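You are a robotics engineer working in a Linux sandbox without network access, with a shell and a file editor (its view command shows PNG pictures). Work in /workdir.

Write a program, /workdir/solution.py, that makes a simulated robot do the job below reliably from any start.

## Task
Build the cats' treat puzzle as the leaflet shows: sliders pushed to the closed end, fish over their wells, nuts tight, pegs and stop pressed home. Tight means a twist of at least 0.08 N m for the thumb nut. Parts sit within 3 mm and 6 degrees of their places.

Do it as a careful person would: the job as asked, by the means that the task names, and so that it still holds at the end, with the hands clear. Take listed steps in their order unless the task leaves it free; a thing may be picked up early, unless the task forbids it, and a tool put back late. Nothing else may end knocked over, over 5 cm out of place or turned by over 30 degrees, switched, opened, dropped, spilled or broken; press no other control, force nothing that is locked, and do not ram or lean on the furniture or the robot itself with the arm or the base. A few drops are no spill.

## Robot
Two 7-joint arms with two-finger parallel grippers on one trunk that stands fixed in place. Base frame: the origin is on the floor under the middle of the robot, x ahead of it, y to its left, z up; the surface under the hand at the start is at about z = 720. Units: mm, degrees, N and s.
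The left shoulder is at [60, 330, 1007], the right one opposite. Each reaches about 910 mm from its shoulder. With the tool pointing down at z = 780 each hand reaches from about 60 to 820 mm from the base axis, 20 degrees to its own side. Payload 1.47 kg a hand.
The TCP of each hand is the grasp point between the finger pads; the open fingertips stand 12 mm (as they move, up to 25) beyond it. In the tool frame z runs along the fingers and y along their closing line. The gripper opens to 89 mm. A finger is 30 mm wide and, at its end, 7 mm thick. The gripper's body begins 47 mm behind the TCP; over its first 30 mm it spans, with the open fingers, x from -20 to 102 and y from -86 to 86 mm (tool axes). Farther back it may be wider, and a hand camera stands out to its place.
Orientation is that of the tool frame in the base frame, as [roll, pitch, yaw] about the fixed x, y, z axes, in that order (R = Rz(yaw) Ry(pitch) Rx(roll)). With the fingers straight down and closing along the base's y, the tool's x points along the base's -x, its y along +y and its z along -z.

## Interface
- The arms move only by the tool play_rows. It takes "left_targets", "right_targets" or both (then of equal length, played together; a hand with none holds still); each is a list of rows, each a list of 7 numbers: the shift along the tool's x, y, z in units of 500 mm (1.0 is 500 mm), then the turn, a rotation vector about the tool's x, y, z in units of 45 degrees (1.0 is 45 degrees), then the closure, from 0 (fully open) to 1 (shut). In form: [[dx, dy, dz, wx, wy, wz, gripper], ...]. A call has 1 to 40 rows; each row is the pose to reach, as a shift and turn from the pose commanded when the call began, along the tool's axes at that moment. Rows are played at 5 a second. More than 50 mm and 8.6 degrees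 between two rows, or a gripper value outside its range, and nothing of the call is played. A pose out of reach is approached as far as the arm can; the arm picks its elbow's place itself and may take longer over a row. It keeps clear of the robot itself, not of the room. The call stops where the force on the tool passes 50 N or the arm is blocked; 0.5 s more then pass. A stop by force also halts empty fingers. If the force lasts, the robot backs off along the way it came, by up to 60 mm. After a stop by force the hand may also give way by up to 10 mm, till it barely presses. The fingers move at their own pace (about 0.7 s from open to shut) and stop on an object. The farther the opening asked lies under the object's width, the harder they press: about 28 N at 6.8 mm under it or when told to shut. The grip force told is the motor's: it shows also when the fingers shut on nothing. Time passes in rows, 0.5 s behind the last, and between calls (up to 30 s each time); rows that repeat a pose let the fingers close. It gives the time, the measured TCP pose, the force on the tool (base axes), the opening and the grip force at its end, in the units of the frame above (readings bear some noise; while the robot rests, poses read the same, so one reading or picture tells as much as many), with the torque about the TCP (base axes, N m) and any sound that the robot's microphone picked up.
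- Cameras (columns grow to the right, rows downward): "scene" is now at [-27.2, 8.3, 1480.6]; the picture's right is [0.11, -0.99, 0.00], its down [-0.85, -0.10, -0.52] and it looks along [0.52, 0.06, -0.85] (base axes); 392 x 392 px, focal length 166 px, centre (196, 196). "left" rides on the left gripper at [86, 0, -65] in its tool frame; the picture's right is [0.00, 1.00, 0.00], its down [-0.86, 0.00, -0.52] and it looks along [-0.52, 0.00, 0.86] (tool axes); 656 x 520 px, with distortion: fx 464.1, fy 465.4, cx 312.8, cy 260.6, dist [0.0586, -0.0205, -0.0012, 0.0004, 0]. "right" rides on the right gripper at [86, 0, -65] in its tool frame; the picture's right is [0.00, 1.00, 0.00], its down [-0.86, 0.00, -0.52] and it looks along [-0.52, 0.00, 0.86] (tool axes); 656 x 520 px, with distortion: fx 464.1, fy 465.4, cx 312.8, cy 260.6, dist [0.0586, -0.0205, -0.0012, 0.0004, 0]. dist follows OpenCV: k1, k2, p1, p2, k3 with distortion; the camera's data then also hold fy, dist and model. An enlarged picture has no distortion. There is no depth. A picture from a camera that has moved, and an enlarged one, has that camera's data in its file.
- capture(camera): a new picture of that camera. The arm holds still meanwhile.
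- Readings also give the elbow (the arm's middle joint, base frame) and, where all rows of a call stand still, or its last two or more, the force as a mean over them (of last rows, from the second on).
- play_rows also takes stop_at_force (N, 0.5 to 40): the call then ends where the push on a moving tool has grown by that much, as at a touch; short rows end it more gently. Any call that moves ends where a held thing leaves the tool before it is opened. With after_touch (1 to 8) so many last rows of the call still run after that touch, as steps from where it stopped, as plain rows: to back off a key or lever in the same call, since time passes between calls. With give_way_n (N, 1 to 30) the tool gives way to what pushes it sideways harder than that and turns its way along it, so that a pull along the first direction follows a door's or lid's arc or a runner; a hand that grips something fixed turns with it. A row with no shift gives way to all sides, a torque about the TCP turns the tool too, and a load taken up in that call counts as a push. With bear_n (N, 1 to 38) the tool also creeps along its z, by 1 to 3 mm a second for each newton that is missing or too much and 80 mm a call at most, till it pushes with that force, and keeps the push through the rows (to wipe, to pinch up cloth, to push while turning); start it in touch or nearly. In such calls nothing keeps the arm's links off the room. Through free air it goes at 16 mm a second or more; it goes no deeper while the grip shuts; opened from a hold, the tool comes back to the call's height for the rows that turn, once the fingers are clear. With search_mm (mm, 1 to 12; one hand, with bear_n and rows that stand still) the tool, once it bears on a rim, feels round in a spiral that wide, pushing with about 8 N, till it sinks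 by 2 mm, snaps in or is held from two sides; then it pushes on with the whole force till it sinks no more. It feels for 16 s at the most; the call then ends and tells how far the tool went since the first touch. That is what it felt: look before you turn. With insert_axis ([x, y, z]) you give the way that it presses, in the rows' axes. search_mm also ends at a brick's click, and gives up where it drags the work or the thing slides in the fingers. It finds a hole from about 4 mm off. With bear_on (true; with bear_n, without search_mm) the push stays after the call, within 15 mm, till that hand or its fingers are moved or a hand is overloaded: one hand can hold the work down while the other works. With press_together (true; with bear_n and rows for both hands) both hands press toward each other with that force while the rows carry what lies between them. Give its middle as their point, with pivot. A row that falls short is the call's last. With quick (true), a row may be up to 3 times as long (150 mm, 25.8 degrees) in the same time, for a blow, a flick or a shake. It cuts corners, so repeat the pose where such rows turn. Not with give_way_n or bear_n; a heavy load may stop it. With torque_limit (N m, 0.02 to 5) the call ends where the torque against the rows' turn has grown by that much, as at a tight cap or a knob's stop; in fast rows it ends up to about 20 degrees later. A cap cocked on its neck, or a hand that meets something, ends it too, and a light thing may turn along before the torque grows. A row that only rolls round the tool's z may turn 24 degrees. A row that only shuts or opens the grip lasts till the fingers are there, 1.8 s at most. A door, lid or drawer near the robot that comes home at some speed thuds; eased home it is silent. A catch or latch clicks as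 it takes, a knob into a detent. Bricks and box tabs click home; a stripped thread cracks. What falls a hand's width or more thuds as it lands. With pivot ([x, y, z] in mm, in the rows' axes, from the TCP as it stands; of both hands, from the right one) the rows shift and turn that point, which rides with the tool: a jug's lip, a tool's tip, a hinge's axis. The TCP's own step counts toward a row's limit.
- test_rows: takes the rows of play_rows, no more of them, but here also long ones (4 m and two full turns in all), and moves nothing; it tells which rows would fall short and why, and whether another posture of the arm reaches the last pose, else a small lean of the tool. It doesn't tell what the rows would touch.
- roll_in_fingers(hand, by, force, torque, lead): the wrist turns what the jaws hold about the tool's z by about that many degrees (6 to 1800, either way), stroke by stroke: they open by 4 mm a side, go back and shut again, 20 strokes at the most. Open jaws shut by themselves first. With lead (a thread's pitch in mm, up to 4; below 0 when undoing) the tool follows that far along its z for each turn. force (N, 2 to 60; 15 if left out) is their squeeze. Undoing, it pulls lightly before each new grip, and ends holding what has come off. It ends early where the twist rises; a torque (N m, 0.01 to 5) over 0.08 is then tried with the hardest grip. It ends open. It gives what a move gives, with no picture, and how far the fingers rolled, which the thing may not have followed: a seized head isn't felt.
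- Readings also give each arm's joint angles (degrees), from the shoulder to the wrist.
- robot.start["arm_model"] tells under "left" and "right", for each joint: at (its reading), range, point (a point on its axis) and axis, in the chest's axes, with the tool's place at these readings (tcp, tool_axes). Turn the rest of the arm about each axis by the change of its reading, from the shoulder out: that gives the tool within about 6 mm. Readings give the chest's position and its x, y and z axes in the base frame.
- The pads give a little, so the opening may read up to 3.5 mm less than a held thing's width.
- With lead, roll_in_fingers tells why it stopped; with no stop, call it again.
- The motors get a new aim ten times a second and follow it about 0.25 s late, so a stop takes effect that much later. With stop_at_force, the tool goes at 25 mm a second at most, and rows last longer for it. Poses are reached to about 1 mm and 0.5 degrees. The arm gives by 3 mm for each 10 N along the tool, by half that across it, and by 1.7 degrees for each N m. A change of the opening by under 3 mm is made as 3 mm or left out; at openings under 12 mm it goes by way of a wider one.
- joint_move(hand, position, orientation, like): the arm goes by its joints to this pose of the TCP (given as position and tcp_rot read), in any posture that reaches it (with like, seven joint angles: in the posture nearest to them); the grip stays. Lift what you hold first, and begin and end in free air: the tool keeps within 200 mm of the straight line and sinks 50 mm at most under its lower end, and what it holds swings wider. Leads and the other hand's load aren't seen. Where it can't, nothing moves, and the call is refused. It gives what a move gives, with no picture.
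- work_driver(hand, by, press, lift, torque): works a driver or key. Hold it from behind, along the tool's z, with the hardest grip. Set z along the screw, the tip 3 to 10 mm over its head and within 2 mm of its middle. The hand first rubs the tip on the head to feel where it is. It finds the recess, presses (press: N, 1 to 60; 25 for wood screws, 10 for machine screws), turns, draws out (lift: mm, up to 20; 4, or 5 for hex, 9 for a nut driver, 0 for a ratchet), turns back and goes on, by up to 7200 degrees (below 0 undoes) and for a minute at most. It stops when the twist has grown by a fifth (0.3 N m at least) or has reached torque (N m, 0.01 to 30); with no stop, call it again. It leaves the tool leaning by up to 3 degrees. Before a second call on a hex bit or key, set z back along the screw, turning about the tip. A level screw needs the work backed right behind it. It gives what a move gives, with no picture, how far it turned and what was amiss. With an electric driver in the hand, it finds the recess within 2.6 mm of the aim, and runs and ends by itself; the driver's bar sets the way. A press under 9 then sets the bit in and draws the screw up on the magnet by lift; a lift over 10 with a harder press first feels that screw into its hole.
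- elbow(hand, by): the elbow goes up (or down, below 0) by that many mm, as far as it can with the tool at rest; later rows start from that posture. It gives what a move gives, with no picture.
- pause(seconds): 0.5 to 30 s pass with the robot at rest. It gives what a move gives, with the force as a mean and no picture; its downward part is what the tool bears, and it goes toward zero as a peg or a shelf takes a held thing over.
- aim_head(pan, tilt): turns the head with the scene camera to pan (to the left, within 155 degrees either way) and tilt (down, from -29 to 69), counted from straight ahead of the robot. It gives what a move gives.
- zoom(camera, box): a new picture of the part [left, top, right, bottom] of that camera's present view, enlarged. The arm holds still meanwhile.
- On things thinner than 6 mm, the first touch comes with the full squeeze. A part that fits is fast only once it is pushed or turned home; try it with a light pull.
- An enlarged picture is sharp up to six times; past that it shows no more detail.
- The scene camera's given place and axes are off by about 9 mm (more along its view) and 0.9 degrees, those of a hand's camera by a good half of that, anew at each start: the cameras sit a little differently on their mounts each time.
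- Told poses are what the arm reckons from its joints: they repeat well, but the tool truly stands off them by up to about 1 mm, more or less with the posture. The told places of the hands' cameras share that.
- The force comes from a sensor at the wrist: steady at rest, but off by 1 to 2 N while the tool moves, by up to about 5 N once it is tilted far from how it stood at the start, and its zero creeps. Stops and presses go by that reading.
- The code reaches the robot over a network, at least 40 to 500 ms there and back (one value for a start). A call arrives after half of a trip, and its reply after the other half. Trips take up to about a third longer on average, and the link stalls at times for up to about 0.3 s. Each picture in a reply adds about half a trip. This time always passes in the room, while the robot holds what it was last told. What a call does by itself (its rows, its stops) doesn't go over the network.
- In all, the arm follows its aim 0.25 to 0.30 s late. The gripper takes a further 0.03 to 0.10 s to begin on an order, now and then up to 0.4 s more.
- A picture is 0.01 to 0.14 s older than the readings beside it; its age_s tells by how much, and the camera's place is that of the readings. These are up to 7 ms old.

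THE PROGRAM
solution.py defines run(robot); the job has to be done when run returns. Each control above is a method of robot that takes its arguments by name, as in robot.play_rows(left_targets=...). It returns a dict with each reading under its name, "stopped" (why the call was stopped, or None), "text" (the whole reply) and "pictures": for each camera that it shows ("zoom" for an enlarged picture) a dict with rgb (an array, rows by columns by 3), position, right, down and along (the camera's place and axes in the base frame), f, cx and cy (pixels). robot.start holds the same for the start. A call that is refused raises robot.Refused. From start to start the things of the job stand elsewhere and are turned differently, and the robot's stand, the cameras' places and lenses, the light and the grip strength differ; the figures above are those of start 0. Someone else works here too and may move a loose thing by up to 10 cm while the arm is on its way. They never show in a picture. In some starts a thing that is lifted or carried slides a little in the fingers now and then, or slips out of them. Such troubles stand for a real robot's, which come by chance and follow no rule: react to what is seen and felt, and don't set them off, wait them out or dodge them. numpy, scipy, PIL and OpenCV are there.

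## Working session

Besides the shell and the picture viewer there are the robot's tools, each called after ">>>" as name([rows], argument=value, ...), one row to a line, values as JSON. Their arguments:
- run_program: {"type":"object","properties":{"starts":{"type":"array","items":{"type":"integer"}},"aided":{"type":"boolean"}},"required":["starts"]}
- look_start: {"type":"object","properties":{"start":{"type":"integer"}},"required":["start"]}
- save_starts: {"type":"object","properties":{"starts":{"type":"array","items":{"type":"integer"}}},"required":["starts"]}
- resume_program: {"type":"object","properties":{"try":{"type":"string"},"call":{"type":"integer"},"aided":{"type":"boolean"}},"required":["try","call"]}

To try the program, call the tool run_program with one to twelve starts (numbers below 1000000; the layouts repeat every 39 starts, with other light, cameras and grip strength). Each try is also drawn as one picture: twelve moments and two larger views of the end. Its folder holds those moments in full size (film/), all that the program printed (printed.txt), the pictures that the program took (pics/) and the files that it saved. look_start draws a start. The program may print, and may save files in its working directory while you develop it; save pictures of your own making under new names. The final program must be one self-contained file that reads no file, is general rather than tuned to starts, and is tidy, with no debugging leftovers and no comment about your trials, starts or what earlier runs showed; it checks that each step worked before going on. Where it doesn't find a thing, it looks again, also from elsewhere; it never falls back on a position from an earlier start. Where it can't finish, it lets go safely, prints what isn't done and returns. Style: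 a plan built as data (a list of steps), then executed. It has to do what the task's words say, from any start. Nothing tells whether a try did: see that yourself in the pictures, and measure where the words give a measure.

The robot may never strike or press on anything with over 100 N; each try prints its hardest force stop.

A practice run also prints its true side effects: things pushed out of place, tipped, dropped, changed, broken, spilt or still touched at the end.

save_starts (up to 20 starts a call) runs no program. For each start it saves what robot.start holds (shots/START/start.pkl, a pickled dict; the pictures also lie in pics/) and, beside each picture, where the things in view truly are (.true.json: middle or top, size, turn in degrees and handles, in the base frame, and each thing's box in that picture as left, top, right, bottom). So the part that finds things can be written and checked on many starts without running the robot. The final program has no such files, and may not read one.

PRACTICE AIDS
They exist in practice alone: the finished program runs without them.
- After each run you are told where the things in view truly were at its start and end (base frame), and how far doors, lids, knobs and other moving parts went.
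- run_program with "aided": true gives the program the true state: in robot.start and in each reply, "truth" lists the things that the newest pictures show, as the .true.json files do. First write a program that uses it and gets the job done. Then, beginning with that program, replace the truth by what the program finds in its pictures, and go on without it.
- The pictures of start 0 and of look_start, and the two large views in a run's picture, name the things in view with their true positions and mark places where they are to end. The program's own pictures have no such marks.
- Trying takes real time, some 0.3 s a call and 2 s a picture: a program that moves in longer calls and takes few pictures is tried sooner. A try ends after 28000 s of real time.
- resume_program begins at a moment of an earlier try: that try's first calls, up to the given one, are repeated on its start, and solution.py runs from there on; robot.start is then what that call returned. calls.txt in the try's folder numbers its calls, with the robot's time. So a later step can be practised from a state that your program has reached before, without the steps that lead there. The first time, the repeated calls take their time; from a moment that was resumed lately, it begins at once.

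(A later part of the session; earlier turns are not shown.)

```bash
cd /workdir; for s in 4 12; do echo "--- $s"; grep -E "^==|^>>|^ choose|^ DROPPED|^  study|^  inserted|^  pressed|^  sighting" runs/015_start$s/log.txt | sed 's/  */ /g' | cut -c1-210; done
```

```text
--- 4
 study yellow cup [41] none
 study yellow cup [44] none
 study yellow cup [47] none
 study yellow cup [50] none
 study yellow cup [53] none
 study yellow cup [56] none
 study yellow cup [59] none
 study yellow cup [62] none
 study yellow cup [65] none
 study yellow cup [70] [362.7 279.8 750.6] tilt 11 astray True q [0.0, 0.0, 0.55, 0.35] board [199.8 220.7 30.6] true [([361.0, 285.0, 741.0], 0)]
 study yellow cup [73, 76, 79] [361.8 285. 741. ] tilt 0 astray False q [0.55, 0.35, 0.43, 0.4] board [204.9 221.9 21. ] true [([361.0, 285.0, 741.0], 0)]
== spoil slider 1 at the closed end t=160
 choose slider [ 508.2 -141.7 736. ] q0.81 left board cost 0.3 lean 0 goal [654. 188.4 735. ] tilt 0>0 w16
 DROPPED slider (0, 20) 61.300119553676254
 study slider [98, 101, 104, 107] [573.4 89.6 766.3] tilt 1 astray True q [0.43, 0.4, 0.85, 0.1] board [21. 0.2 46.3] true [([573.0, 89.0, 765.0], 0)]
== slider 1 at the closed end t=220 real=593
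 choose slider [573.4 89.6 766.3] q1.20 left anyhow cost 0.3 lean 0 goal [442. 424. 720.] tilt 1>0 w16
 study slider [122, 125, 128] [441.3 423. 736. ] tilt 0 astray False q [0.85, 0.1, 0.85, 0.83] board [347. 149.9 16. ] true [([441.0, 423.0, 736.0], 0)]
 choose slider [441.3 423. 736. ] q1.20 left board cost 0.8 lean 0 goal [654. 188.4 735. ] tilt 0>0 w16
 inserted True above 0.7 off [0.2 0.2]
 sighting [-0.1 -0.3 0.1 0. 0. -0. ] q0.78 shown 1.00 col 0.98
== spoil slider 2 at the closed end t=299
 choose slider [ 424.5 -207.6 736. ] q0.83 left board cost 0.5 lean 0 goal [652.7 189.5 735. ] tilt 0>0 w16
 DROPPED slider (190, 0) 58.799882889557516
 study slider [164, 167, 170, 173] [603.6 254.1 736. ] tilt 0 astray False q [0.85, 0.83, 0.82, 0.79] board [186. -22.6 16. ] true [([604.0, 254.0, 736.0], 0)]
== slider 2 at the closed end t=341 real=957
 choose slider [ 348. -178.2 736. ] q1.05 left board cost 0.4 lean 0 goal [652.7 189.5 735. ] tilt 0>0 w16
 inserted True above 0.7 off [0.9 0.6]
 sighting [ 0.2 1.3 -0.1 -0. 0. -0. ] q0.56 shown 1.00 col 1.00
== spoil stop pressed home t=396
 choose stop [ 651.3 -150.5 731. ] q0.74 left rack cost 11.8 lean 60 goal [ 576.6 -353.9 725. ] tilt 90>0 w22
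 inserted True above -0.7 off [ 0.2 -0.8]
 choose stop [ 577.4 -352.4 743. ] q1.00 right board cost 3.7 lean 20 goal [652.7 174. 730. ] tilt 0>0 w22
 DROPPED stop (124, -75) 5.412479348290398
 study stop [230, 233, 236, 239] [655.5 192. 753.8] tilt 3 astray True q [0.82, 0.79, 0.86, 0.1] board [125.1 -76.9 33.8] true [([655.0, 194.0, 753.0], 0)]
== stop pressed home t=472 real=1373
 choose stop [655.5 192. 753.8] q1.20 left anyhow cost 2.5 lean 60 goal [415.3 424. 730.2] tilt 3>85 w22
 study stop [257, 260, 263] [432.2 424.7 731. ] tilt 90 astray False q [0.86, 0.1, 0.9, 0.85] board [346.4 157.8 11. ] true [([433.0, 425.0, 731.0], 90)]
 choose stop [432.2 424.7 731. ] q1.20 left rack cost 9.7 lean 60 goal [ 577.4 -352.4 725. ] tilt 90>0 w22
 inserted True above 0.4 off [-0.1 -0.9]
 choose stop [ 578.9 -352.3 743. ] q1.00 right board cost 3.7 lean 20 goal [652.7 174. 730. ] tilt 0>0 w22
 inserted True above -1.0 off [ 0.2 -0.3]
 pressed 15.0 snap
 sighting [ 0.7 0.2 -1.3 1.1 -0.4 -0. ] q0.69 shown 1.00 col 0.87
 sighting [ 0.1 -0.6 1.8 -0.5 -1.3 0. ] q0.72 shown 1.00 col 0.92
== spoil nut 1 tight t=606
 choose nut [670.5 300.8 728. ] q0.63 left board cost 4.6 lean 0 goal [571.4 -66.8 760. ] tilt 0>0 w24
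 DROPPED nut (50, 20) 62.80040094250259
 study nut [327, 330, 333, 336] [498.5 97.1 748.1] tilt 93 astray True q [0.9, 0.85, 0.68, 0.05] board [25.2 75.5 28.1] true [([499.0, 97.0, 747.0], 90)]
== nut 1 tight t=666 real=1961
>> nut 1 tight: no nut is in reach
 study nut [341, 344, 347, 350] [498.8 97.1 748.5] tilt 90 astray True q [0.74, 0.25, 0.31, 0.08] board [25.3 75.3 28.5] true [([499.0, 97.0, 747.0], 90)]
>> nut 1 tight: no nut is in reach
 study nut [355, 358, 361, 364] [499. 97.1 748.4] tilt 90 astray True q [0.73, 0.31, 0.29, 0.09] board [25.3 75. 28.4] true [([499.0, 97.0, 747.0], 90)]
 choose nut [499. 97.1 748.4] q1.20 left anyhow cost 38.5 lean 90 goal [ 380.2 -363.8 732.5] tilt 90>90 w16
 study nut [379, 382, 385, 388] [ 375.3 -370.5 732.2] tilt 90 astray True q [0.93, 0.13, 0.09, 0.29] board [-447.6 176.5 12.2] true [([374.0, -370.0, 732.0], 90)]
 choose nut [ 375.3 -370.5 732.2] q1.20 right anyhow cost 14.6 lean 90 goal [ 378. -386.8 725.3] tilt 90>25 w25
 study nut [413, 416, 419] [ 378.2 -382.1 728. ] tilt 0 astray False q [0.09, 0.29, 0.78, 0.78] board [-459.1 173.1 8. ] true [([378.0, -382.0, 728.0], 0)]
 choose nut [685.4 388.3 728. ] q1.05 left board cost 4.6 lean 0 goal [571.4 -66.8 760. ] tilt 0>0 w24
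 inserted True above 6.8 off [-0.7 -0.6]
 sighting [-0.4 -0.2 6.1 0. -0. -0. ] q0.93 shown 1.00 col 0.89
== spoil nut 2 tight t=893
 choose nut [ 378.2 -382.1 728. ] q1.20 right board cost 7.0 lean 0 goal [574.4 29.3 760. ] tilt 0>0 w24
 DROPPED nut (-190, 0) 57.70000000881698
 study nut [460, 464, 467, 470] [ 541.6 -131.3 732.6] tilt 90 astray True q [0.92, 0.03, 0.03, 0.31] board [-202.1 19.2 12.6] true [([542.0, -130.0, 732.0], 90)]
== nut 2 tight t=947 real=2839
 choose nut [ 541.6 -131.3 732.6] q1.20 right anyhow cost 11.0 lean 90 goal [ 378. -386.8 725.3] tilt 90>25 w25
 study nut [492, 495, 498] [ 378.2 -381.3 728. ] tilt 0 astray False q [0.03, 0.31, 0.74, 0.75] board [-460.5 169.2 8. ] true [([379.0, -381.0, 728.0], 0)]
 choose nut [ 378.2 -381.3 728. ] q1.20 right board cost 6.0 lean 0 goal [574.4 29.3 760. ] tilt 0>0 w24
 inserted True above 6.5 off [-0. -0.1]
 sighting [ 0.4 0.3 5.5 -0. 0. 0. ] q0.79 shown 1.00 col 0.77
--- 12
== spoil teal cup in its recess t=75
 choose teal cup [594.2 265.9 747. ] q0.74 left board cost 1.1 lean 0 goal [589.3 119.6 735. ] tilt 0>0 w46
 DROPPED teal cup (50, 0) 55.60032146269211
 study teal cup [58, 61, 64, 67] none
== teal cup in its recess t=136 real=364
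 study teal cup [70] none
 study teal cup [73] none
 study teal cup [76] none
 study teal cup [79] none
 study teal cup [82] none
 study teal cup [85] none
 study teal cup [88] [531.4 -72. 752.8] tilt 21 astray True q [0.1, 0.0, 0.64, 0.23] board [71.5 12.1 32.8] true [([548.0, -66.0, 776.0], 0)]
 study teal cup [91, 94, 97, 100] none
 study teal cup [103] none
 study teal cup [106] none
 study teal cup [112] [554.6 -65. 771.7] tilt 170 astray True q [0.07, 0.0, 0.74, 0.19] board [64.6 35.3 51.7] true [([548.0, -66.0, 776.0], 0)]
 study teal cup [115, 118, 121, 124] none
 study teal cup [127] none
 study teal cup [130] none
 study teal cup [133] none
 study teal cup [136] none
 study teal cup [139] none
 study teal cup [142] [531.3 -79.3 752.4] tilt 24 astray True q [0.22, 0.0, 0.76, 0.25] board [78.9 12.1 32.4] true [([548.0, -66.0, 776.0], 0)]
 study teal cup [145, 148, 151, 154] [548.2 -65.2 776. ] tilt 4 astray True q [0.25, 0.43, 0.06, 0.05] board [64.8 29. 56. ] true [([548.0, -66.0, 776.0], 0)]
 choose teal cup [548.2 -65.2 776. ] q1.20 left anyhow cost 1.0 lean 0 goal [506. 232. 720.] tilt 4>0 w46
 study teal cup [175, 178, 181, 184] [505.2 231.3 747. ] tilt 0 astray False q [0.05, 0.86, 0.07, 0.86] board [-231.7 -14. 27. ] true [([506.0, 231.0, 747.0], 0)]
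 choose teal cup [505.2 231.3 747. ] q1.20 left board cost 0.2 lean 0 goal [589.3 119.6 735. ] tilt 0>0 w46
>> teal cup in its recess: the teal cup was not gripped
 study teal cup [195, 198, 201, 204] [572.9 195.4 747. ] tilt 0 astray False q [0.86, 0.85, 0.06, 0.83] board [-195.8 53.7 27. ] true [([573.0, 196.0, 747.0], 0)]
 study teal cup [207, 210, 213, 216] [572.7 195.7 747. ] tilt 0 astray False q [0.83, 0.78, 0.0, 0.77] board [-196.1 53.4 27. ] true [([573.0, 196.0, 747.0], 0)]
 choose teal cup [572.7 195.7 747. ] q1.20 left board cost 0.1 lean 0 goal [589.3 119.6 735. ] tilt 0>0 w46
 inserted True above 0.2 off [0.6 0.2]
 sighting [ 0.5 -0.9 1.6 -0. -0. 0. ] q0.88 shown 1.00 col 0.70
== spoil lid on the teal cup t=502
 choose lid [435.3 308.7 733.5] q0.96 left board cost 1.0 lean 0 goal [590.4 120.5 783. ] tilt 0>0 w14
 DROPPED lid (-30, -75) 69.4015998692645
 study lid [252, 258, 261, 264] [445.1 -67.4 761.9] tilt 17 astray True q [0.52, 0.18, 0.12, 0.12] board [ 68.4 -74.6 41.9] true [([446.0, -67.0, 757.0], 40)]
 study lid [267, 270, 273, 276] [444.7 -66.8 762.4] tilt 19 astray True q [0.46, 0.11, 0.14, 0.14] board [ 67.8 -75. 42.4] true [([446.0, -67.0, 757.0], 40)]
== lid on the teal cup t=605 real=1695
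 choose lid [444.7 -66.8 762.4] q1.20 left anyhow cost 0.2 lean 0 goal [506. 232. 720.] tilt 19>0 w14
>> lid on the teal cup: the fingers met something on their way to the lid
 study lid [285, 288, 291, 294] [445.3 -67.3 762.2] tilt 16 astray True q [0.47, 0.09, 0.16, 0.12] board [ 68.3 -74.5 42.2] true [([446.0, -67.0, 757.0], 41)]
 choose lid [445.3 -67.3 762.2] q1.20 left anyhow cost 0.2 lean 0 goal [506. 232. 720.] tilt 16>0 w14
>> lid on the teal cup: the fingers met something on their way to the lid
 study lid [303, 306, 309, 312] [445.2 -67.9 762.2] tilt 16 astray True q [0.48, 0.0, 0.16, 0.13] board [ 68.9 -74.5 42.2] true [([446.0, -68.0, 757.0], 41)]
 choose lid [445.2 -67.9 762.2] q1.20 left anyhow cost 0.2 lean 0 goal [506. 232. 720.] tilt 16>0 w14
>> lid on the teal cup: the fingers met something on their way to the lid
 study lid [321, 324, 327, 330] [445.4 -67.9 762.2] tilt 16 astray True q [0.47, 0.0, 0.18, 0.13] board [ 68.9 -74.4 42.2] true [([446.0, -68.0, 757.0], 41)]
== spoil yellow cup in its recess t=755
 choose yellow cup [351.5 19.7 741. ] q0.45 left board cost 0.4 lean 0 goal [590.1 50.5 735. ] tilt 0>0 w46
 study yellow cup [333, 336, 339, 342] [352.8 20.4 741. ] tilt 0 astray False q [0.62, 0.24, 0.36, 0.58] board [ -19.1 -167.2 21. ] true [([353.0, 19.0, 741.0], 0)]
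 choose yellow cup [352.8 20.4 741. ] q1.20 left board cost 0.4 lean 0 goal [590.1 50.5 735. ] tilt 0>0 w46
 DROPPED yellow cup (-50, 70) 64.20005536643981
 study yellow cup [360, 363, 366, 369] [586.3 53.8 763.1] tilt 23 astray True q [0.36, 0.58, 0.68, 0.21] board [-53.3 66.2 43.1] true [([587.0, 53.0, 762.0], 22)]
== yellow cup in its recess t=848 real=2414
 choose yellow cup [586.3 53.8 763.1] q1.20 left anyhow cost 0.4 lean 0 goal [506. 232. 720.] tilt 23>0 w46
 study yellow cup [385, 388, 391, 394] [506.7 232.4 741. ] tilt 0 astray False q [0.21, 0.64, 0.02, 0.71] board [-231.7 -14.1 21. ] true [([507.0, 232.0, 741.0], 0)]
 choose yellow cup [506.7 232.4 741. ] q1.20 left board cost 0.3 lean 0 goal [590.1 50.5 735. ] tilt 0>0 w46
 inserted True above -0.2 off [0. 0.2]
 sighting [ 0.3 -0.9 0.9 0. 0. -0. ] q0.96 shown 1.00 col 0.97
== spoil lid on the yellow cup t=932
 choose lid [445.4 -67.9 762.2] q1.20 left anyhow cost 0.2 lean 0 goal [506. 232. 720.] tilt 16>0 w14
 study lid [425, 428, 431, 434] [504.3 234.7 733.5] tilt 0 astray False q [0.96, 0.0, 0.0, 0.93] board [-233.9 -15.4 13.5] true [([505.0, 235.0, 734.0], 0)]
 choose lid [504.3 234.7 733.5] q1.20 left board cost 0.3 lean 0 goal [589.7 50.8 771. ] tilt 0>0 w14
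 DROPPED lid (-195, 0) 65.99981979753453
 study lid [454, 460, 463, 466] [525.1 200.9 733.5] tilt 0 astray False q [0.95, 0.14, 0.26, 0.9] board [-200. 5.3 13.5] true [([525.0, 201.0, 734.0], 0)]
== lid on the yellow cup t=1046 real=2985
 choose lid [525.1 200.9 733.5] q1.20 left board cost 0.6 lean 0 goal [589.7 50.8 771. ] tilt 0>0 w14
 inserted True above 0.3 off [ 0.4 -0.8]
 sighting [ 0.2 -0.3 1.6 -0. 0. -0. ] q0.91 shown 1.00 col 0.94
== spoil pink cup in its recess t=1084
 choose pink cup [377.7 222.1 736. ] q0.64 right board cost 1.2 lean 0 goal [588.3 -19.8 735. ] tilt 0>0 w46
 DROPPED pink cup (195, 0) 68.49996344419151
 study pink cup [507, 510, 513, 516] [ 502.6 -185.8 736. ] tilt 0 astray False q [0.9, 0.76, 0.01, 0.71] board [187.1 -13.6 16. ] true [([503.0, -185.0, 736.0], 0)]
== pink cup in its recess t=1149 real=3291
 choose pink cup [ 502.6 -185.8 736. ] q1.20 right board cost 1.6 lean 0 goal [588.3 -19.8 735. ] tilt 0>0 w46
 inserted True above -0.1 off [ 0.4 -0.1]
 sighting [ 0.3 1.2 0.7 -0. 0. -0. ] q0.83 shown 1.00 col 0.77
```

```bash
cd /workdir && wc -l src/*.py && cat src/a_head.py src/b_shapes.py
```

```text
  116 src/a_head.py
  147 src/b_shapes.py
  272 src/c_vision.py
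  308 src/d_find.py
  127 src/e_arm.py
  217 src/f_hand.py
  120 src/g_plan.py
  116 src/h_scene.py
  584 src/i_job.py
 2007 total
"""Build the cats' treat puzzle in the order of its leaflet.

The hand cameras are calibrated on the board and on the fingers, and the table is surveyed.
Each step of PLAN then takes one part: a grasp that suits both ends of the trip is chosen with
a model of the arms, the part is looked at before it is taken and again in the fingers over its
place, it is set in by feel, and the result is checked in a picture.

Poses are 4 x 4 matrices in the base frame. Units are mm, degrees and N.
"""
import contextlib
import functools
import itertools
from collections import namedtuple

import cv2
import numpy as np
from scipy.ndimage import map_coordinates
from scipy.spatial.transform import Rotation

TABLE = 720.0
UP = np.array([0.0, 0.0, 1.0])


class Trouble(Exception):
    """Something did not go as planned; the step may be tried again."""


class OutOfReach(Trouble):
    """The arm has no posture for a pose."""


class Refused(Trouble):
    """The robot did not take a call."""


# ---------------------------------------------------------------- poses

def shift(x=0.0, y=0.0, z=0.0):
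    pose = np.eye(4)
    pose[:3, 3] = x, y, z
    return pose


def turn(axis, angle):
    """The pose turned by angle about the x, y or z axis; angle may be an array."""
    i, j = {"x": (1, 2), "y": (2, 0), "z": (0, 1)}[axis]
    angle = np.radians(angle)
    pose = np.zeros(np.shape(angle) + (4, 4)) + np.eye(4)
    pose[..., i, i] = pose[..., j, j] = np.cos(angle)
    pose[..., j, i] = np.sin(angle)
    pose[..., i, j] = -np.sin(angle)
    return pose


def from_vector(vector):
    """The pose of a shift and a rotation vector."""
    pose = shift(*vector[:3])
    pose[:3, :3] = cv2.Rodrigues(np.radians(np.array(vector[3:6], float)))[0]
    return pose


def to_vector(pose):
    return np.r_[pose[:3, 3], Rotation.from_matrix(pose[:3, :3]).as_rotvec(degrees=True)]


def inverse(pose):
    result = np.eye(4)
    result[:3, :3] = pose[:3, :3].T
    result[:3, 3] = -pose[:3, 3] @ pose[:3, :3]
    return result


def placed(pose, points):
    return np.asarray(points, float) @ pose[:3, :3].T + pose[:3, 3]


def raised(pose, height):
    return shift(z=height) @ pose


def about(point, change):
    """A change of pose that turns about a point."""
    return shift(*point) @ change @ shift(*-np.asarray(point))


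def gap(a, b):
    """The distance and the angle between two poses."""
    vector = to_vector(inverse(a) @ b)
    return np.linalg.norm(vector[:3]), np.linalg.norm(vector[3:])


def is_upright(pose):
    return pose[2, 2] > 0.9


def tilt(pose):
    return angle_between(pose[:3, 2], UP)


def wrap(angle):
    return (angle + 180.0) % 360.0 - 180.0


def heading(vector):
    return np.degrees(np.arctan2(vector[1], vector[0]))


def angle_between(a, b):
    return np.degrees(np.arctan2(np.linalg.norm(np.cross(a, b)), np.dot(a, b)))


def pointing(side, lean=0.0):
    """Fingers down, the camera's side toward the heading side, fingers leant to that side."""
    return turn("z", side) @ turn("x", 180.0) @ turn("y", lean)


# ---------------------------------------------------------------- the kit

def ring(radius, z, x=0.0, y=0.0, count=32):
    angles = np.linspace(0, 2 * np.pi, count, endpoint=False)
    return np.c_[x + radius * np.cos(angles), y + radius * np.sin(angles), np.full(count, z)]


def turned(*profile):
    """The corners of a convex body of revolution, from (radius, z) pairs."""
    return np.vstack([ring(radius, z) for radius, z in profile])


def prism(half_outline, low, high):
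    """The corners of a convex plate that is symmetric about its x axis."""
    return np.array([(x, side * y, z) for x, y in half_outline for side in (1, -1)
                     for z in (low, high)], float)


def block(xs, ys, zs):
    return np.array(list(itertools.product(xs, ys, zs)), float)


# The board's frame: origin on the table under its middle, x toward the channel's open end.
BOARD_HALF = (160.0, 110.0)
BOARD_TOP = 29.0
FLOOR = 15.0
CHANNEL_Y, CHANNEL_HALF, CHANNEL_END = -75.0, 20.75, -145.0
LIPS_END, LIPS_HALF_GAP = 88.0, 11.7
BAY_X = 124.0
STOP_HOLE = (107.0, CHANNEL_Y)
PEG_HOLES = [(x, y) for x in (85.0, 132.0) for y in (75.0, 25.0, -25.0)]
STUDS = [(-135.0, -5.0), (-40.0, -5.0)]
STUD_TOP = 49.0
WELLS = [(-95.0, -5.0), (0.0, -5.0)]
RECESSES = {"teal cup": (-120.0, 70.0), "yellow cup": (-50.0, 70.0), "pink cup": (20.0, 70.0)}
HOLE_RADIUS, WELL_RADIUS, RECESS_RADIUS = 5.25, 11.0, 23.6
CUP_HEIGHTS = {"teal cup": 54.0, "yellow cup": 42.0, "pink cup": 32.0}
RACK_TOP = 14.0
RACK_HOLES = [(x, y) for x in (-45.0, 0.0, 45.0) for y in (-22.5, 22.5)]
STEM, FISH_THICK, LID_PLUG = 9.0, 10.0, 6.0
# How far a pin stands out of its hole in the board before it is pressed home.
PIN_PROUD = 4.0
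# The leaflet's frame: origin under the middle of its lower edge, x toward its back.
LEAFLET_HALF, LEAFLET_DEPTH, LEAFLET_HEIGHT = 210.0, 193.0, 265.0
LEAFLET_RIDGE = 135.0
LEAFLET_STEPS = [block((x, LEAFLET_DEPTH), (-LEAFLET_HALF, LEAFLET_HALF),
                       (min(1, (x + 9) / LEAFLET_RIDGE) * LEAFLET_HEIGHT,)) for x in range(0, 135, 9)]
LEAFLET = np.vstack([block((-6, LEAFLET_DEPTH), (-LEAFLET_HALF - 8, LEAFLET_HALF + 8), (0,)), LEAFLET_STEPS[-1]])
BOARD = block((-BOARD_HALF[0], BOARD_HALF[0]), (-BOARD_HALF[1], BOARD_HALF[1]), (0, BOARD_TOP))
HOLLOWS = [block((CHANNEL_END, LIPS_END), CHANNEL_Y + np.array([-1, 1]) * LIPS_HALF_GAP, (FLOOR,)),
           block((LIPS_END, BOARD_HALF[0]), CHANNEL_Y + np.array([-1, 1]) * CHANNEL_HALF, (FLOOR,)),
           *[ring(RECESS_RADIUS, FLOOR, *centre) for centre in RECESSES.values()]]

PAD_HALF = 15.5
ROUND, HALF_TURN, ONE_WAY = range(0, 360, 15), (0, 180), (0,)

# pose: the tool in the part's frame; spins: turns about the part's z that give a like grasp;
# final: whether the part can be set in with it, or only be moved on the table;
# askew: how far the closing fingers turn a lying pin into line.
Grasp = namedtuple("Grasp", "pose width spins cost final askew", defaults=[0])
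# pieces: convex bodies; rest: how it lies on the table; symmetry: turns about its z that
# leave it the same; yaws: the turns on the table that look different; mark: a round edge on
# one end face, which tells that end from the other.
Kind = namedtuple("Kind", "name colour count pieces rest symmetry yaws grasps mark", defaults=[None])


def corners_of(kind, pose=np.eye(4)):
    return placed(pose, np.vstack(kind.pieces))


def fingertip(opening):
    """How far the fingertips stand beyond the TCP."""
    return np.interp(opening, (0, 16, 24, 36, 60, 75, 89), (24.6, 25.3, 25.1, 24.1, 20.8, 17.2, 12.1))


def pinch(width, lowest, lean=0.0, past=None):
    """The tool gripping across the z axis, its pads down to lowest and that far past the axis."""
    past = PAD_HALF + abs(lean) / 4 if past is None else past
    sine, cosine = np.sin(np.radians(abs(lean))), np.cos(np.radians(lean))
    tip = shift(np.sign(lean) * (past - PAD_HALF * cosine), 0, lowest + PAD_HALF * sine)
    return tip @ pointing(0, lean) @ shift(z=-fingertip(width))


def upright_grasps(width, lowest, spins=ROUND, steepest=35):
    return [Grasp(pinch(width, lowest, lean), width, spins, abs(lean) / 10, abs(lean) <= steepest)
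            for lean in (0, 20, -20, 35)]


def fish_grasps():
    return [grasp._replace(pose=shift(20) @ turn("z", side) @ grasp.pose)
            for grasp in upright_grasps(36, 2, ONE_WAY) for side in HALF_TURN]


# The lean and askew with which a lying pin is moved on the table.
LYING_GRASPS = [(0, 0), (25, 0), (45, 0), (60, 0), (55, 20), (55, -20)]


def pin(name, colour, count, radius, crown, leans):
    """A peg or the stop: a body on a stem, which lies on the table."""
    pieces = [turned((radius, STEM), *crown), turned((3.8, 0), (4.9, 1.1), (4.9, STEM))]
    width, length = 2 * radius, crown[-1][1]
    taper = heading((crown[0][1] - STEM, radius - crown[0][0]))
    rest = shift(STEM - length / 2, 0, radius) @ turn("y", 90 + taper) @ shift(z=-STEM)
    grasps = [Grasp(pinch(width, 25), width, ROUND, 0, True)]
    grasps += [Grasp(pinch(width, 21.5, lean, past), width, ROUND, lean / 10, True) for lean, past in ((20, 24), (35, 21))]
    grasps += [Grasp(pinch(width, STEM + 2, lean, radius - 1.5), width, HALF_TURN, cost, True)
               for lean, cost in leans]
    for side, (lean, askew) in itertools.product(range(0, 360, 90), LYING_GRASPS):
        across = side % 180 == 0
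        span, middle = (width, STEM / 3) if across else (length, 0)
        pose = inverse(rest) @ shift(middle) @ turn("z", side) @ pinch(span, 1.5, lean)
        if across or not askew:
            grasps.append(Grasp(pose, span, ONE_WAY, lean / 25 + abs(askew) / 4 + (0 if across else 3), False, askew))
    return Kind(name, colour, count, pieces, rest, ROUND, ROUND, grasps)


def standing(name, colour, count, pieces, grasps, symmetry=ROUND, mark=None):
    yaws = {ROUND: ONE_WAY, HALF_TURN: range(0, 180, 15), ONE_WAY: ROUND}[symmetry]
    return Kind(name, colour, count, pieces, np.eye(4), symmetry, yaws, grasps, mark)


def knob(radius, low, high):
    return turned((radius, low), (radius, high - 2.8), (radius - 0.8, high - 0.8), (radius - 2.8, high))


FIN = np.array([(x, y, z) for x, y in [(56, 0), (56, 6), (69.6, 14.6), (66, 0)] for z in (0, FISH_THICK)])

KINDS = {kind.name: kind for kind in [
    standing("slider", "blue", 3, [prism([(25, 16), (21, 20), (-21, 20), (-25, 16)], 0, 5.8), knob(8, 5.8, 32)],
             upright_grasps(16, 17), HALF_TURN),
    pin("stop", "red", 1, 11, [(11, 33.2), (10.2, 35.2), (8.3, 36)], [(60, 0), (55, 1), (-30, 2), (-35, 2)]),
    standing("fish", "orange", 2,
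             [prism([(-14, 0), (-9, 9), (2, 15), (20, 18), (40, 15), (56, 6)], 0, FISH_THICK), FIN, FIN * [1, -1, 1]],
             fish_grasps(), ONE_WAY),
    standing("nut", "white", 2, [turned((12.5, 0), (12.5, 12), (10.8, 16))], upright_grasps(24, 4, steepest=0),
             mark=ring(3.3, 0)),
    pin("peg", "green", 6, 8, [(7.4, 38.1), (6.4, 43.4), (5.1, 45.4), (2.8, 46.6), (0, 47)],
        [(60, 0), (55, 1), (65, 1), (-30, 2), (-35, 2)]),
    *[standing(name, name.split()[0], 1, [turned((23, 0), (23, height))],
               upright_grasps(46, max(17, height - 22)), mark=ring(20, height))
      for name, height in CUP_HEIGHTS.items()],
    standing("lid", "brown", 3,
             [turned((19, 0), (19, LID_PLUG)), turned((24, LID_PLUG), (24, 9.2), (23.3, 10)), knob(7.3, 10, 27)],
             upright_grasps(14, 12.5), mark=ring(19, 0)),
    standing("rack", "brown", 1, [block((-65, 65), (-40, 40), (0, RACK_TOP))], [], HALF_TURN),
]}
```

```bash
cd /workdir && cat src/c_vision.py
```

```text
# ---------------------------------------------------------------- pictures

# Each colour is one or more ranges of hue (degrees), saturation and value (0 to 1).
COLOURS = {
    "grey": [((-61, 301), (-1, 0.08), (0.24, 2))],
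    "wood": [((27, 46), (0.3, 0.7), (0.25, 2)), ((27, 60), (0.2, 0.7), (0.88, 2))],
    "brown": [((10, 28), (0.2, 0.72), (0.08, 0.7))],
    "orange": [((15, 36), (0.69, 2), (0.3, 2)), ((18, 31), (0.42, 2), (0.7, 2))],
    "yellow": [((36, 62), (0.62, 2), (0.1, 2)), ((39, 62), (0.35, 2), (0.1, 0.88))],
    "green": [((85, 135), (0.2, 2), (0.08, 2))],
    "teal": [((160, 192), (0.2, 2), (0.05, 2))],
    "blue": [((205, 232), (0.22, 2), (0.08, 2))],
    "pink": [((-35, -6), (0.17, 0.75), (0.1, 2))],
    "red": [((-6, 12), (0.35, 2), (0.1, 2))],
}


def camera_pose(picture):
    pose = shift(*picture["position"])
    axes = np.c_[picture["right"], picture["down"], picture["along"]]
    pose[:3, :3] = Rotation.from_matrix(axes).as_matrix()
    return pose


class View:
    """A picture with its camera."""

    def __init__(self, picture, correction=np.eye(4), gains=None):
        self.told = camera_pose(picture)
        self.pose = self.told @ correction
        self.focal = np.array([picture["f"], picture.get("fy", picture["f"])])
        self.centre = np.array([picture["cx"], picture["cy"]]) - 0.5
        self.dist = np.array(picture.get("dist", np.zeros(5)), float)
        rgb = cv2.GaussianBlur(picture["rgb"].astype(np.float32), (0, 0), 0.7)
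        self.gains = self.white_balance(rgb) if gains is None else gains
        self.rgb = rgb * self.gains
        self.shape = rgb.shape[:2]
        hue, self.saturation, self.value = cv2.split(cv2.cvtColor(self.rgb / 255, cv2.COLOR_RGB2HSV))
        self.hue = np.where(hue > 300, hue - 360, hue)
        dark = (self.value < 0.24) & (self.saturation * self.value < 0.05)
        self.fingers = self.joined_to_the_foot(dark)
        self.masks = {}

    @staticmethod
    def white_balance(rgb):
        """The gains that make the table grey."""
        pixels = rgb[::4, ::4].reshape(-1, 3)
        top, bottom = pixels.max(axis=1), pixels.min(axis=1)
        greys = pixels[(top > 70) & (top < 215) & (bottom > 0.76 * top)]
        if len(greys) < 100:
            return np.ones(3, np.float32)
        return np.median(greys[:, 1:2] / greys, axis=0)

    @staticmethod
    def joined_to_the_foot(mask):
        """The blobs that reach the picture's lower edge, as the fingers do."""
        _, labels = cv2.connectedComponents(cv2.morphologyEx(mask.view(np.uint8), cv2.MORPH_OPEN, np.ones((5, 5))))
        return np.isin(labels, labels[-1][labels[-1] > 0])

    def bright(self):
        """Pixels that are whiter than the table around them."""
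        blue, pale = self.rgb[..., 2], (self.saturation < 0.15) & (self.value > 0.27)
        level = np.percentile(blue[pale], 40) if pale.mean() > 0.15 else 110
        around = np.clip(np.where(pale, blue, level)[::8, ::8], 0, 1.15 * level)
        around = cv2.medianBlur(np.minimum(around, 255).astype(np.uint8), 31)
        return (blue > 1.2 * cv2.resize(around, self.shape[::-1])) & (self.saturation < 0.25)

    def white(self):
        """White plastic is bright in the light and has a warm tint in the shade."""
        red, green, blue = cv2.split(cv2.GaussianBlur(self.rgb, (0, 0), 1.0))
        warm = ((red + green) / 2 > 1.045 * blue) & (self.saturation < 0.27) & (self.value > 0.27)
        return cv2.morphologyEx((warm | self.bright()).view(np.uint8), cv2.MORPH_OPEN,
                                np.ones((5, 5))).view(bool)

    def mask(self, colour):
        if colour not in self.masks:
            channels = self.hue, self.saturation, self.value
            self.masks[colour] = self.white() if colour == "white" else np.any(
                [np.all([(low < channel) & (channel < high) for channel, (low, high) in zip(channels, box)],
                        axis=0) for box in COLOURS[colour]], axis=0) & ~self.fingers
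        return self.masks[colour]

    def project(self, points, camera=None):
        """Pixels of points; those far outside the field of view land far outside the picture."""
        local = placed(inverse(self.pose if camera is None else camera), points)
        x, y = np.moveaxis(local[..., :2] / np.maximum(local[..., 2:], 5.0), -1, 0)
        k1, k2, p1, p2 = self.dist[:4]
        r2 = np.minimum(x * x + y * y, 1.2)
        radial = 1 + k1 * r2 + k2 * r2 * r2
        u = x * radial + 2 * p1 * x * y + p2 * (r2 + 2 * x * x)
        v = y * radial + 2 * p2 * x * y + p1 * (r2 + 2 * y * y)
        return np.stack([u, v], axis=-1) * self.focal + self.centre

    def rays(self, pixels):
        scaled = (np.reshape(pixels, (-1, 1, 2)) - self.centre) / self.focal
        ideal = cv2.undistortPoints(scaled, np.eye(3), self.dist)[:, 0]
        return np.c_[ideal, np.ones(len(ideal))] @ self.pose[:3, :3].T

    def on_level(self, pixels, z):
        """Where the rays of pixels meet the level z."""
        rays, eye = self.rays(pixels), self.pose[:3, 3]
        return eye + rays * ((z - eye[2]) / np.minimum(rays[:, 2:], -1e-3))

    def inside(self, pixels, margin=3):
        return ((pixels > margin) & (pixels < np.array(self.shape[::-1]) - 1 - margin)).all(axis=-1)

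    def sample(self, image, pixels):
        return map_coordinates(image, [pixels[..., 1], pixels[..., 0]], order=1, mode="nearest",
                               output=np.float32)

    def silhouette(self, pieces, pose, camera=None):
        """The pixels that a body of convex pieces covers."""
        image = np.zeros(self.shape, np.uint8)
        for piece in pieces:
            pixels = np.clip(self.project(placed(pose, piece), camera), -4000, 4000)
            hull = cv2.convexHull(np.round(pixels * 16).astype(np.int32))
            cv2.fillConvexPoly(image, hull, 1, shift=4)
        return image.astype(bool)


# ---------------------------------------------------------------- fitting models to edges

STEP = 0.5
EDGE_NOISE = 1.5
Matches = namedtuple("Matches", "points pixels normals tried")


def strongest(response, steps, least):
    """Per row, where the response peaks (near the middle is preferred) and whether it counts."""
    rows = np.arange(len(response))
    weighted = response * (1 - 0.5 * (steps / steps[-1]) ** 2)
    k = weighted[:, 1:-1].argmax(axis=1) + 1
    before, peak, after = (response[rows, k + i] for i in (-1, 0, 1))
    bend = np.minimum(before - 2 * peak + after, -1e-6)
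    offsets = steps[k] + STEP * np.clip((before - after) / (2 * bend), -1, 1)
    return offsets, peak > least


def match_falls(view, image, edges, pose, reach, ground, camera=None):
    """Match model edges to places where image falls on leaving the material marked in ground."""
    points, outward, ground = edges[:, :3], edges[:, 3:], ground.view(np.uint8)
    pixels = view.project(placed(pose, points), camera)
    along = view.project(placed(pose, points + 0.1 * np.cross(outward[:, 3:], outward[:, :3])),
                         camera) - pixels
    across = view.project(placed(pose, points + 0.1 * outward[:, :3]), camera) - pixels
    normals = along[:, ::-1] * [1, -1]
    normals *= np.sign((normals * across).sum(axis=1, keepdims=True))
    normals /= np.linalg.norm(normals, axis=1, keepdims=True) + 1e-9
    steps = np.arange(-reach - 1, reach + 1.01, STEP)
    lines = pixels[:, None] + normals[:, None] * steps[:, None]
    fall = view.sample(image, lines - normals[:, None]) - view.sample(image, lines + normals[:, None])
    fall *= view.sample(ground, lines - 3 * normals[:, None]) > 0.5
    offsets, good = strongest(fall, steps, 10.0)
    tried = view.inside(pixels, reach + 4) & (view.sample(ground, lines).max(axis=1) > 0.5)
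    good &= tried
    found = pixels + normals * offsets[:, None]
    return Matches(points[good], found[good], normals[good], int(tried.sum()))


def misfit(view, matches, pose, camera=None):
    """How many pixels each matched edge lies off its model."""
    pixels = view.project(placed(pose, matches.points), camera)
    return ((pixels - matches.pixels) * matches.normals).sum(axis=1)


def solve(residuals, start, sigmas, softness, rounds=3):
    """Robust Gauss-Newton; sigmas tell how far from zero each unknown is expected."""
    x, sigmas = np.array(start, float), np.asarray(sigmas, float)
    errors = residuals(x)
    slopes = np.array([residuals(x + step) - errors for step in 0.01 * np.eye(len(x))]).T / 0.01
    for _ in range(rounds):
        weighted = slopes.T / (1 + (errors / softness) ** 2) / EDGE_NOISE ** 2
        x -= np.linalg.solve(weighted @ slopes + np.diag(sigmas ** -2), weighted @ errors + x / sigmas ** 2)
        errors = residuals(x)
    return x


def straight_edge(a, b, outward, spacing=8.0, face=UP):
    """Points along an edge of a face, each with the direction off the face and its normal."""
    count = max(3, int(np.linalg.norm(np.subtract(b, a)) / spacing))
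    points = np.linspace(a, b, count + 2)[1:-1]
    return np.c_[points, np.tile(np.r_[outward, face], (count, 1))]


def hole_edge(centre, radius, z, count=16):
    return np.c_[ring(radius, z, *centre, count), -ring(1.0, 0.0, count=count), np.tile(UP, (count, 1))]


def widened(mask, pixels):
    return cv2.dilate(mask.view(np.uint8), np.ones((2 * pixels + 1,) * 2)).view(bool)


def board_edges():
    (x, y), z = BOARD_HALF, BOARD_TOP
    inner, outer = CHANNEL_Y + CHANNEL_HALF, CHANNEL_Y - CHANNEL_HALF
    lines = [((-x, -y), (x, -y), (0, -1)), ((-x, y), (x, y), (0, 1)), ((-x, -y), (-x, y), (-1, 0)),
             ((x, inner), (x, y), (1, 0)), ((CHANNEL_END, inner), (LIPS_END, inner), (0, -1)),
             ((CHANNEL_END, outer), (LIPS_END, outer), (0, 1)),
             ((CHANNEL_END, outer), (CHANNEL_END, inner), (1, 0))]
    return np.vstack([straight_edge((*a, z), (*b, z), (*outward, 0)) for a, b, outward in lines]
                     + [hole_edge(centre, HOLE_RADIUS, z) for centre in PEG_HOLES]
                     + [hole_edge(centre, WELL_RADIUS, z) for centre in WELLS]
                     + [hole_edge(centre, RECESS_RADIUS, z, 24) for centre in RECESSES.values()]
                     + [hole_edge(STOP_HOLE, HOLE_RADIUS, FLOOR)])


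EdgeModel = namedtuple("EdgeModel", "colour edges")
BOARD_EDGES = EdgeModel("wood", board_edges())
RACK_EDGES = EdgeModel("brown", np.vstack([hole_edge(centre, 5.8, RACK_TOP, 32) for centre in RACK_HOLES]))


def match_edges(view, model, pose, reach, hidden, camera=None):
    pixels = view.project(placed(pose, model.edges[:, :3]), camera)
    shown = view.sample(hidden.view(np.uint8), pixels) < 0.5
    return match_falls(view, view.rgb[..., 0], model.edges[shown], pose, reach, view.mask(model.colour), camera)


def finger_edges():
    """Edges of the fully open fingers in the tool's frame, as the hand camera sees them."""
    edges = []
    for side in (1, -1):
        y, inward = side * 45.3, (0, -side, 0)
        edges += [straight_edge((-12, y, 11.1), (12, y, 11.1), UP, 1.2, inward),
                  straight_edge((-16, y, -10), (-16, y, 8), (-1, 0, 0), 1.2, inward),
                  straight_edge((15, side * 46, 9.9), (15, side * 51, 9.9), UP, 0.4, (1, 0, 0))]
    return np.vstack(edges)


FINGER_EDGES = finger_edges()


def match_outline(view, mask, pieces, pose, reach, hidden):
    """Match the outline of a body of convex pieces to the rim of mask, or to any edge if that is None."""
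    hulls = []
    for piece in pieces:
        pixels = view.project(placed(pose, piece))
        order = cv2.convexHull(pixels.astype(np.float32), returnPoints=False)[:, 0]
        sides = np.roll(pixels[order], -1, axis=0) - pixels[order]
        lengths = np.linalg.norm(sides, axis=1) + 1e-9
        hulls.append((piece[order], pixels[order], sides[:, ::-1] * [1, -1] / lengths[:, None], lengths))
    spacing = max(2.0, sum(hull[3].sum() for hull in hulls) / 200)
    points, normals = [], []
    for corners, _, outward, lengths in hulls:
        ends = np.cumsum(lengths)
        marks = np.arange(0, ends[-1], spacing)
        side = np.searchsorted(ends, marks)
        share = (1 - (ends[side] - marks) / lengths[side])[:, None]
        along = corners[side] * (1 - share) + np.roll(corners, -1, axis=0)[side] * share
        beside = view.project(placed(pose, along)) + 2.5 * outward[side]
        free = np.ones(len(along), bool)
        for _, other, directions, _ in hulls:
            free &= (beside @ directions.T - (other * directions).sum(axis=1)).max(axis=1) > 0
        points.append(along[free])
        normals.append(outward[side][free])
    points, normals = np.vstack(points), np.vstack(normals)
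    pixels = view.project(placed(pose, points))
    steps = np.arange(-reach - 1, reach + 1.01, STEP)
    lines, unit = pixels[:, None] + normals[:, None] * steps[:, None], normals[:, None]
    change = np.array([view.sample(channel, lines - unit) - view.sample(channel, lines + unit)
                       for channel in np.moveaxis(view.rgb, 2, 0)])
    change = np.linalg.norm(change - 0.75 * change.mean(axis=0), axis=0)
    hidden = hidden.view(np.uint8)
    if mask is not None:
        inner, outer = (view.sample(mask.view(np.uint8), lines + away * unit) for away in (-2.5, 3))
        change *= (inner > 0.5) & (outer < 0.5)
    change *= view.sample(hidden, lines + 2 * unit) < 0.5
    offsets, good = strongest(change, steps, 2.5)
    tried = view.inside(pixels) & (view.sample(hidden, pixels + 2 * normals) < 0.5)
    good &= tried
    found = pixels + normals * offsets[:, None]
    return Matches(points[good], found[good], normals[good], int(tried.sum()))
```

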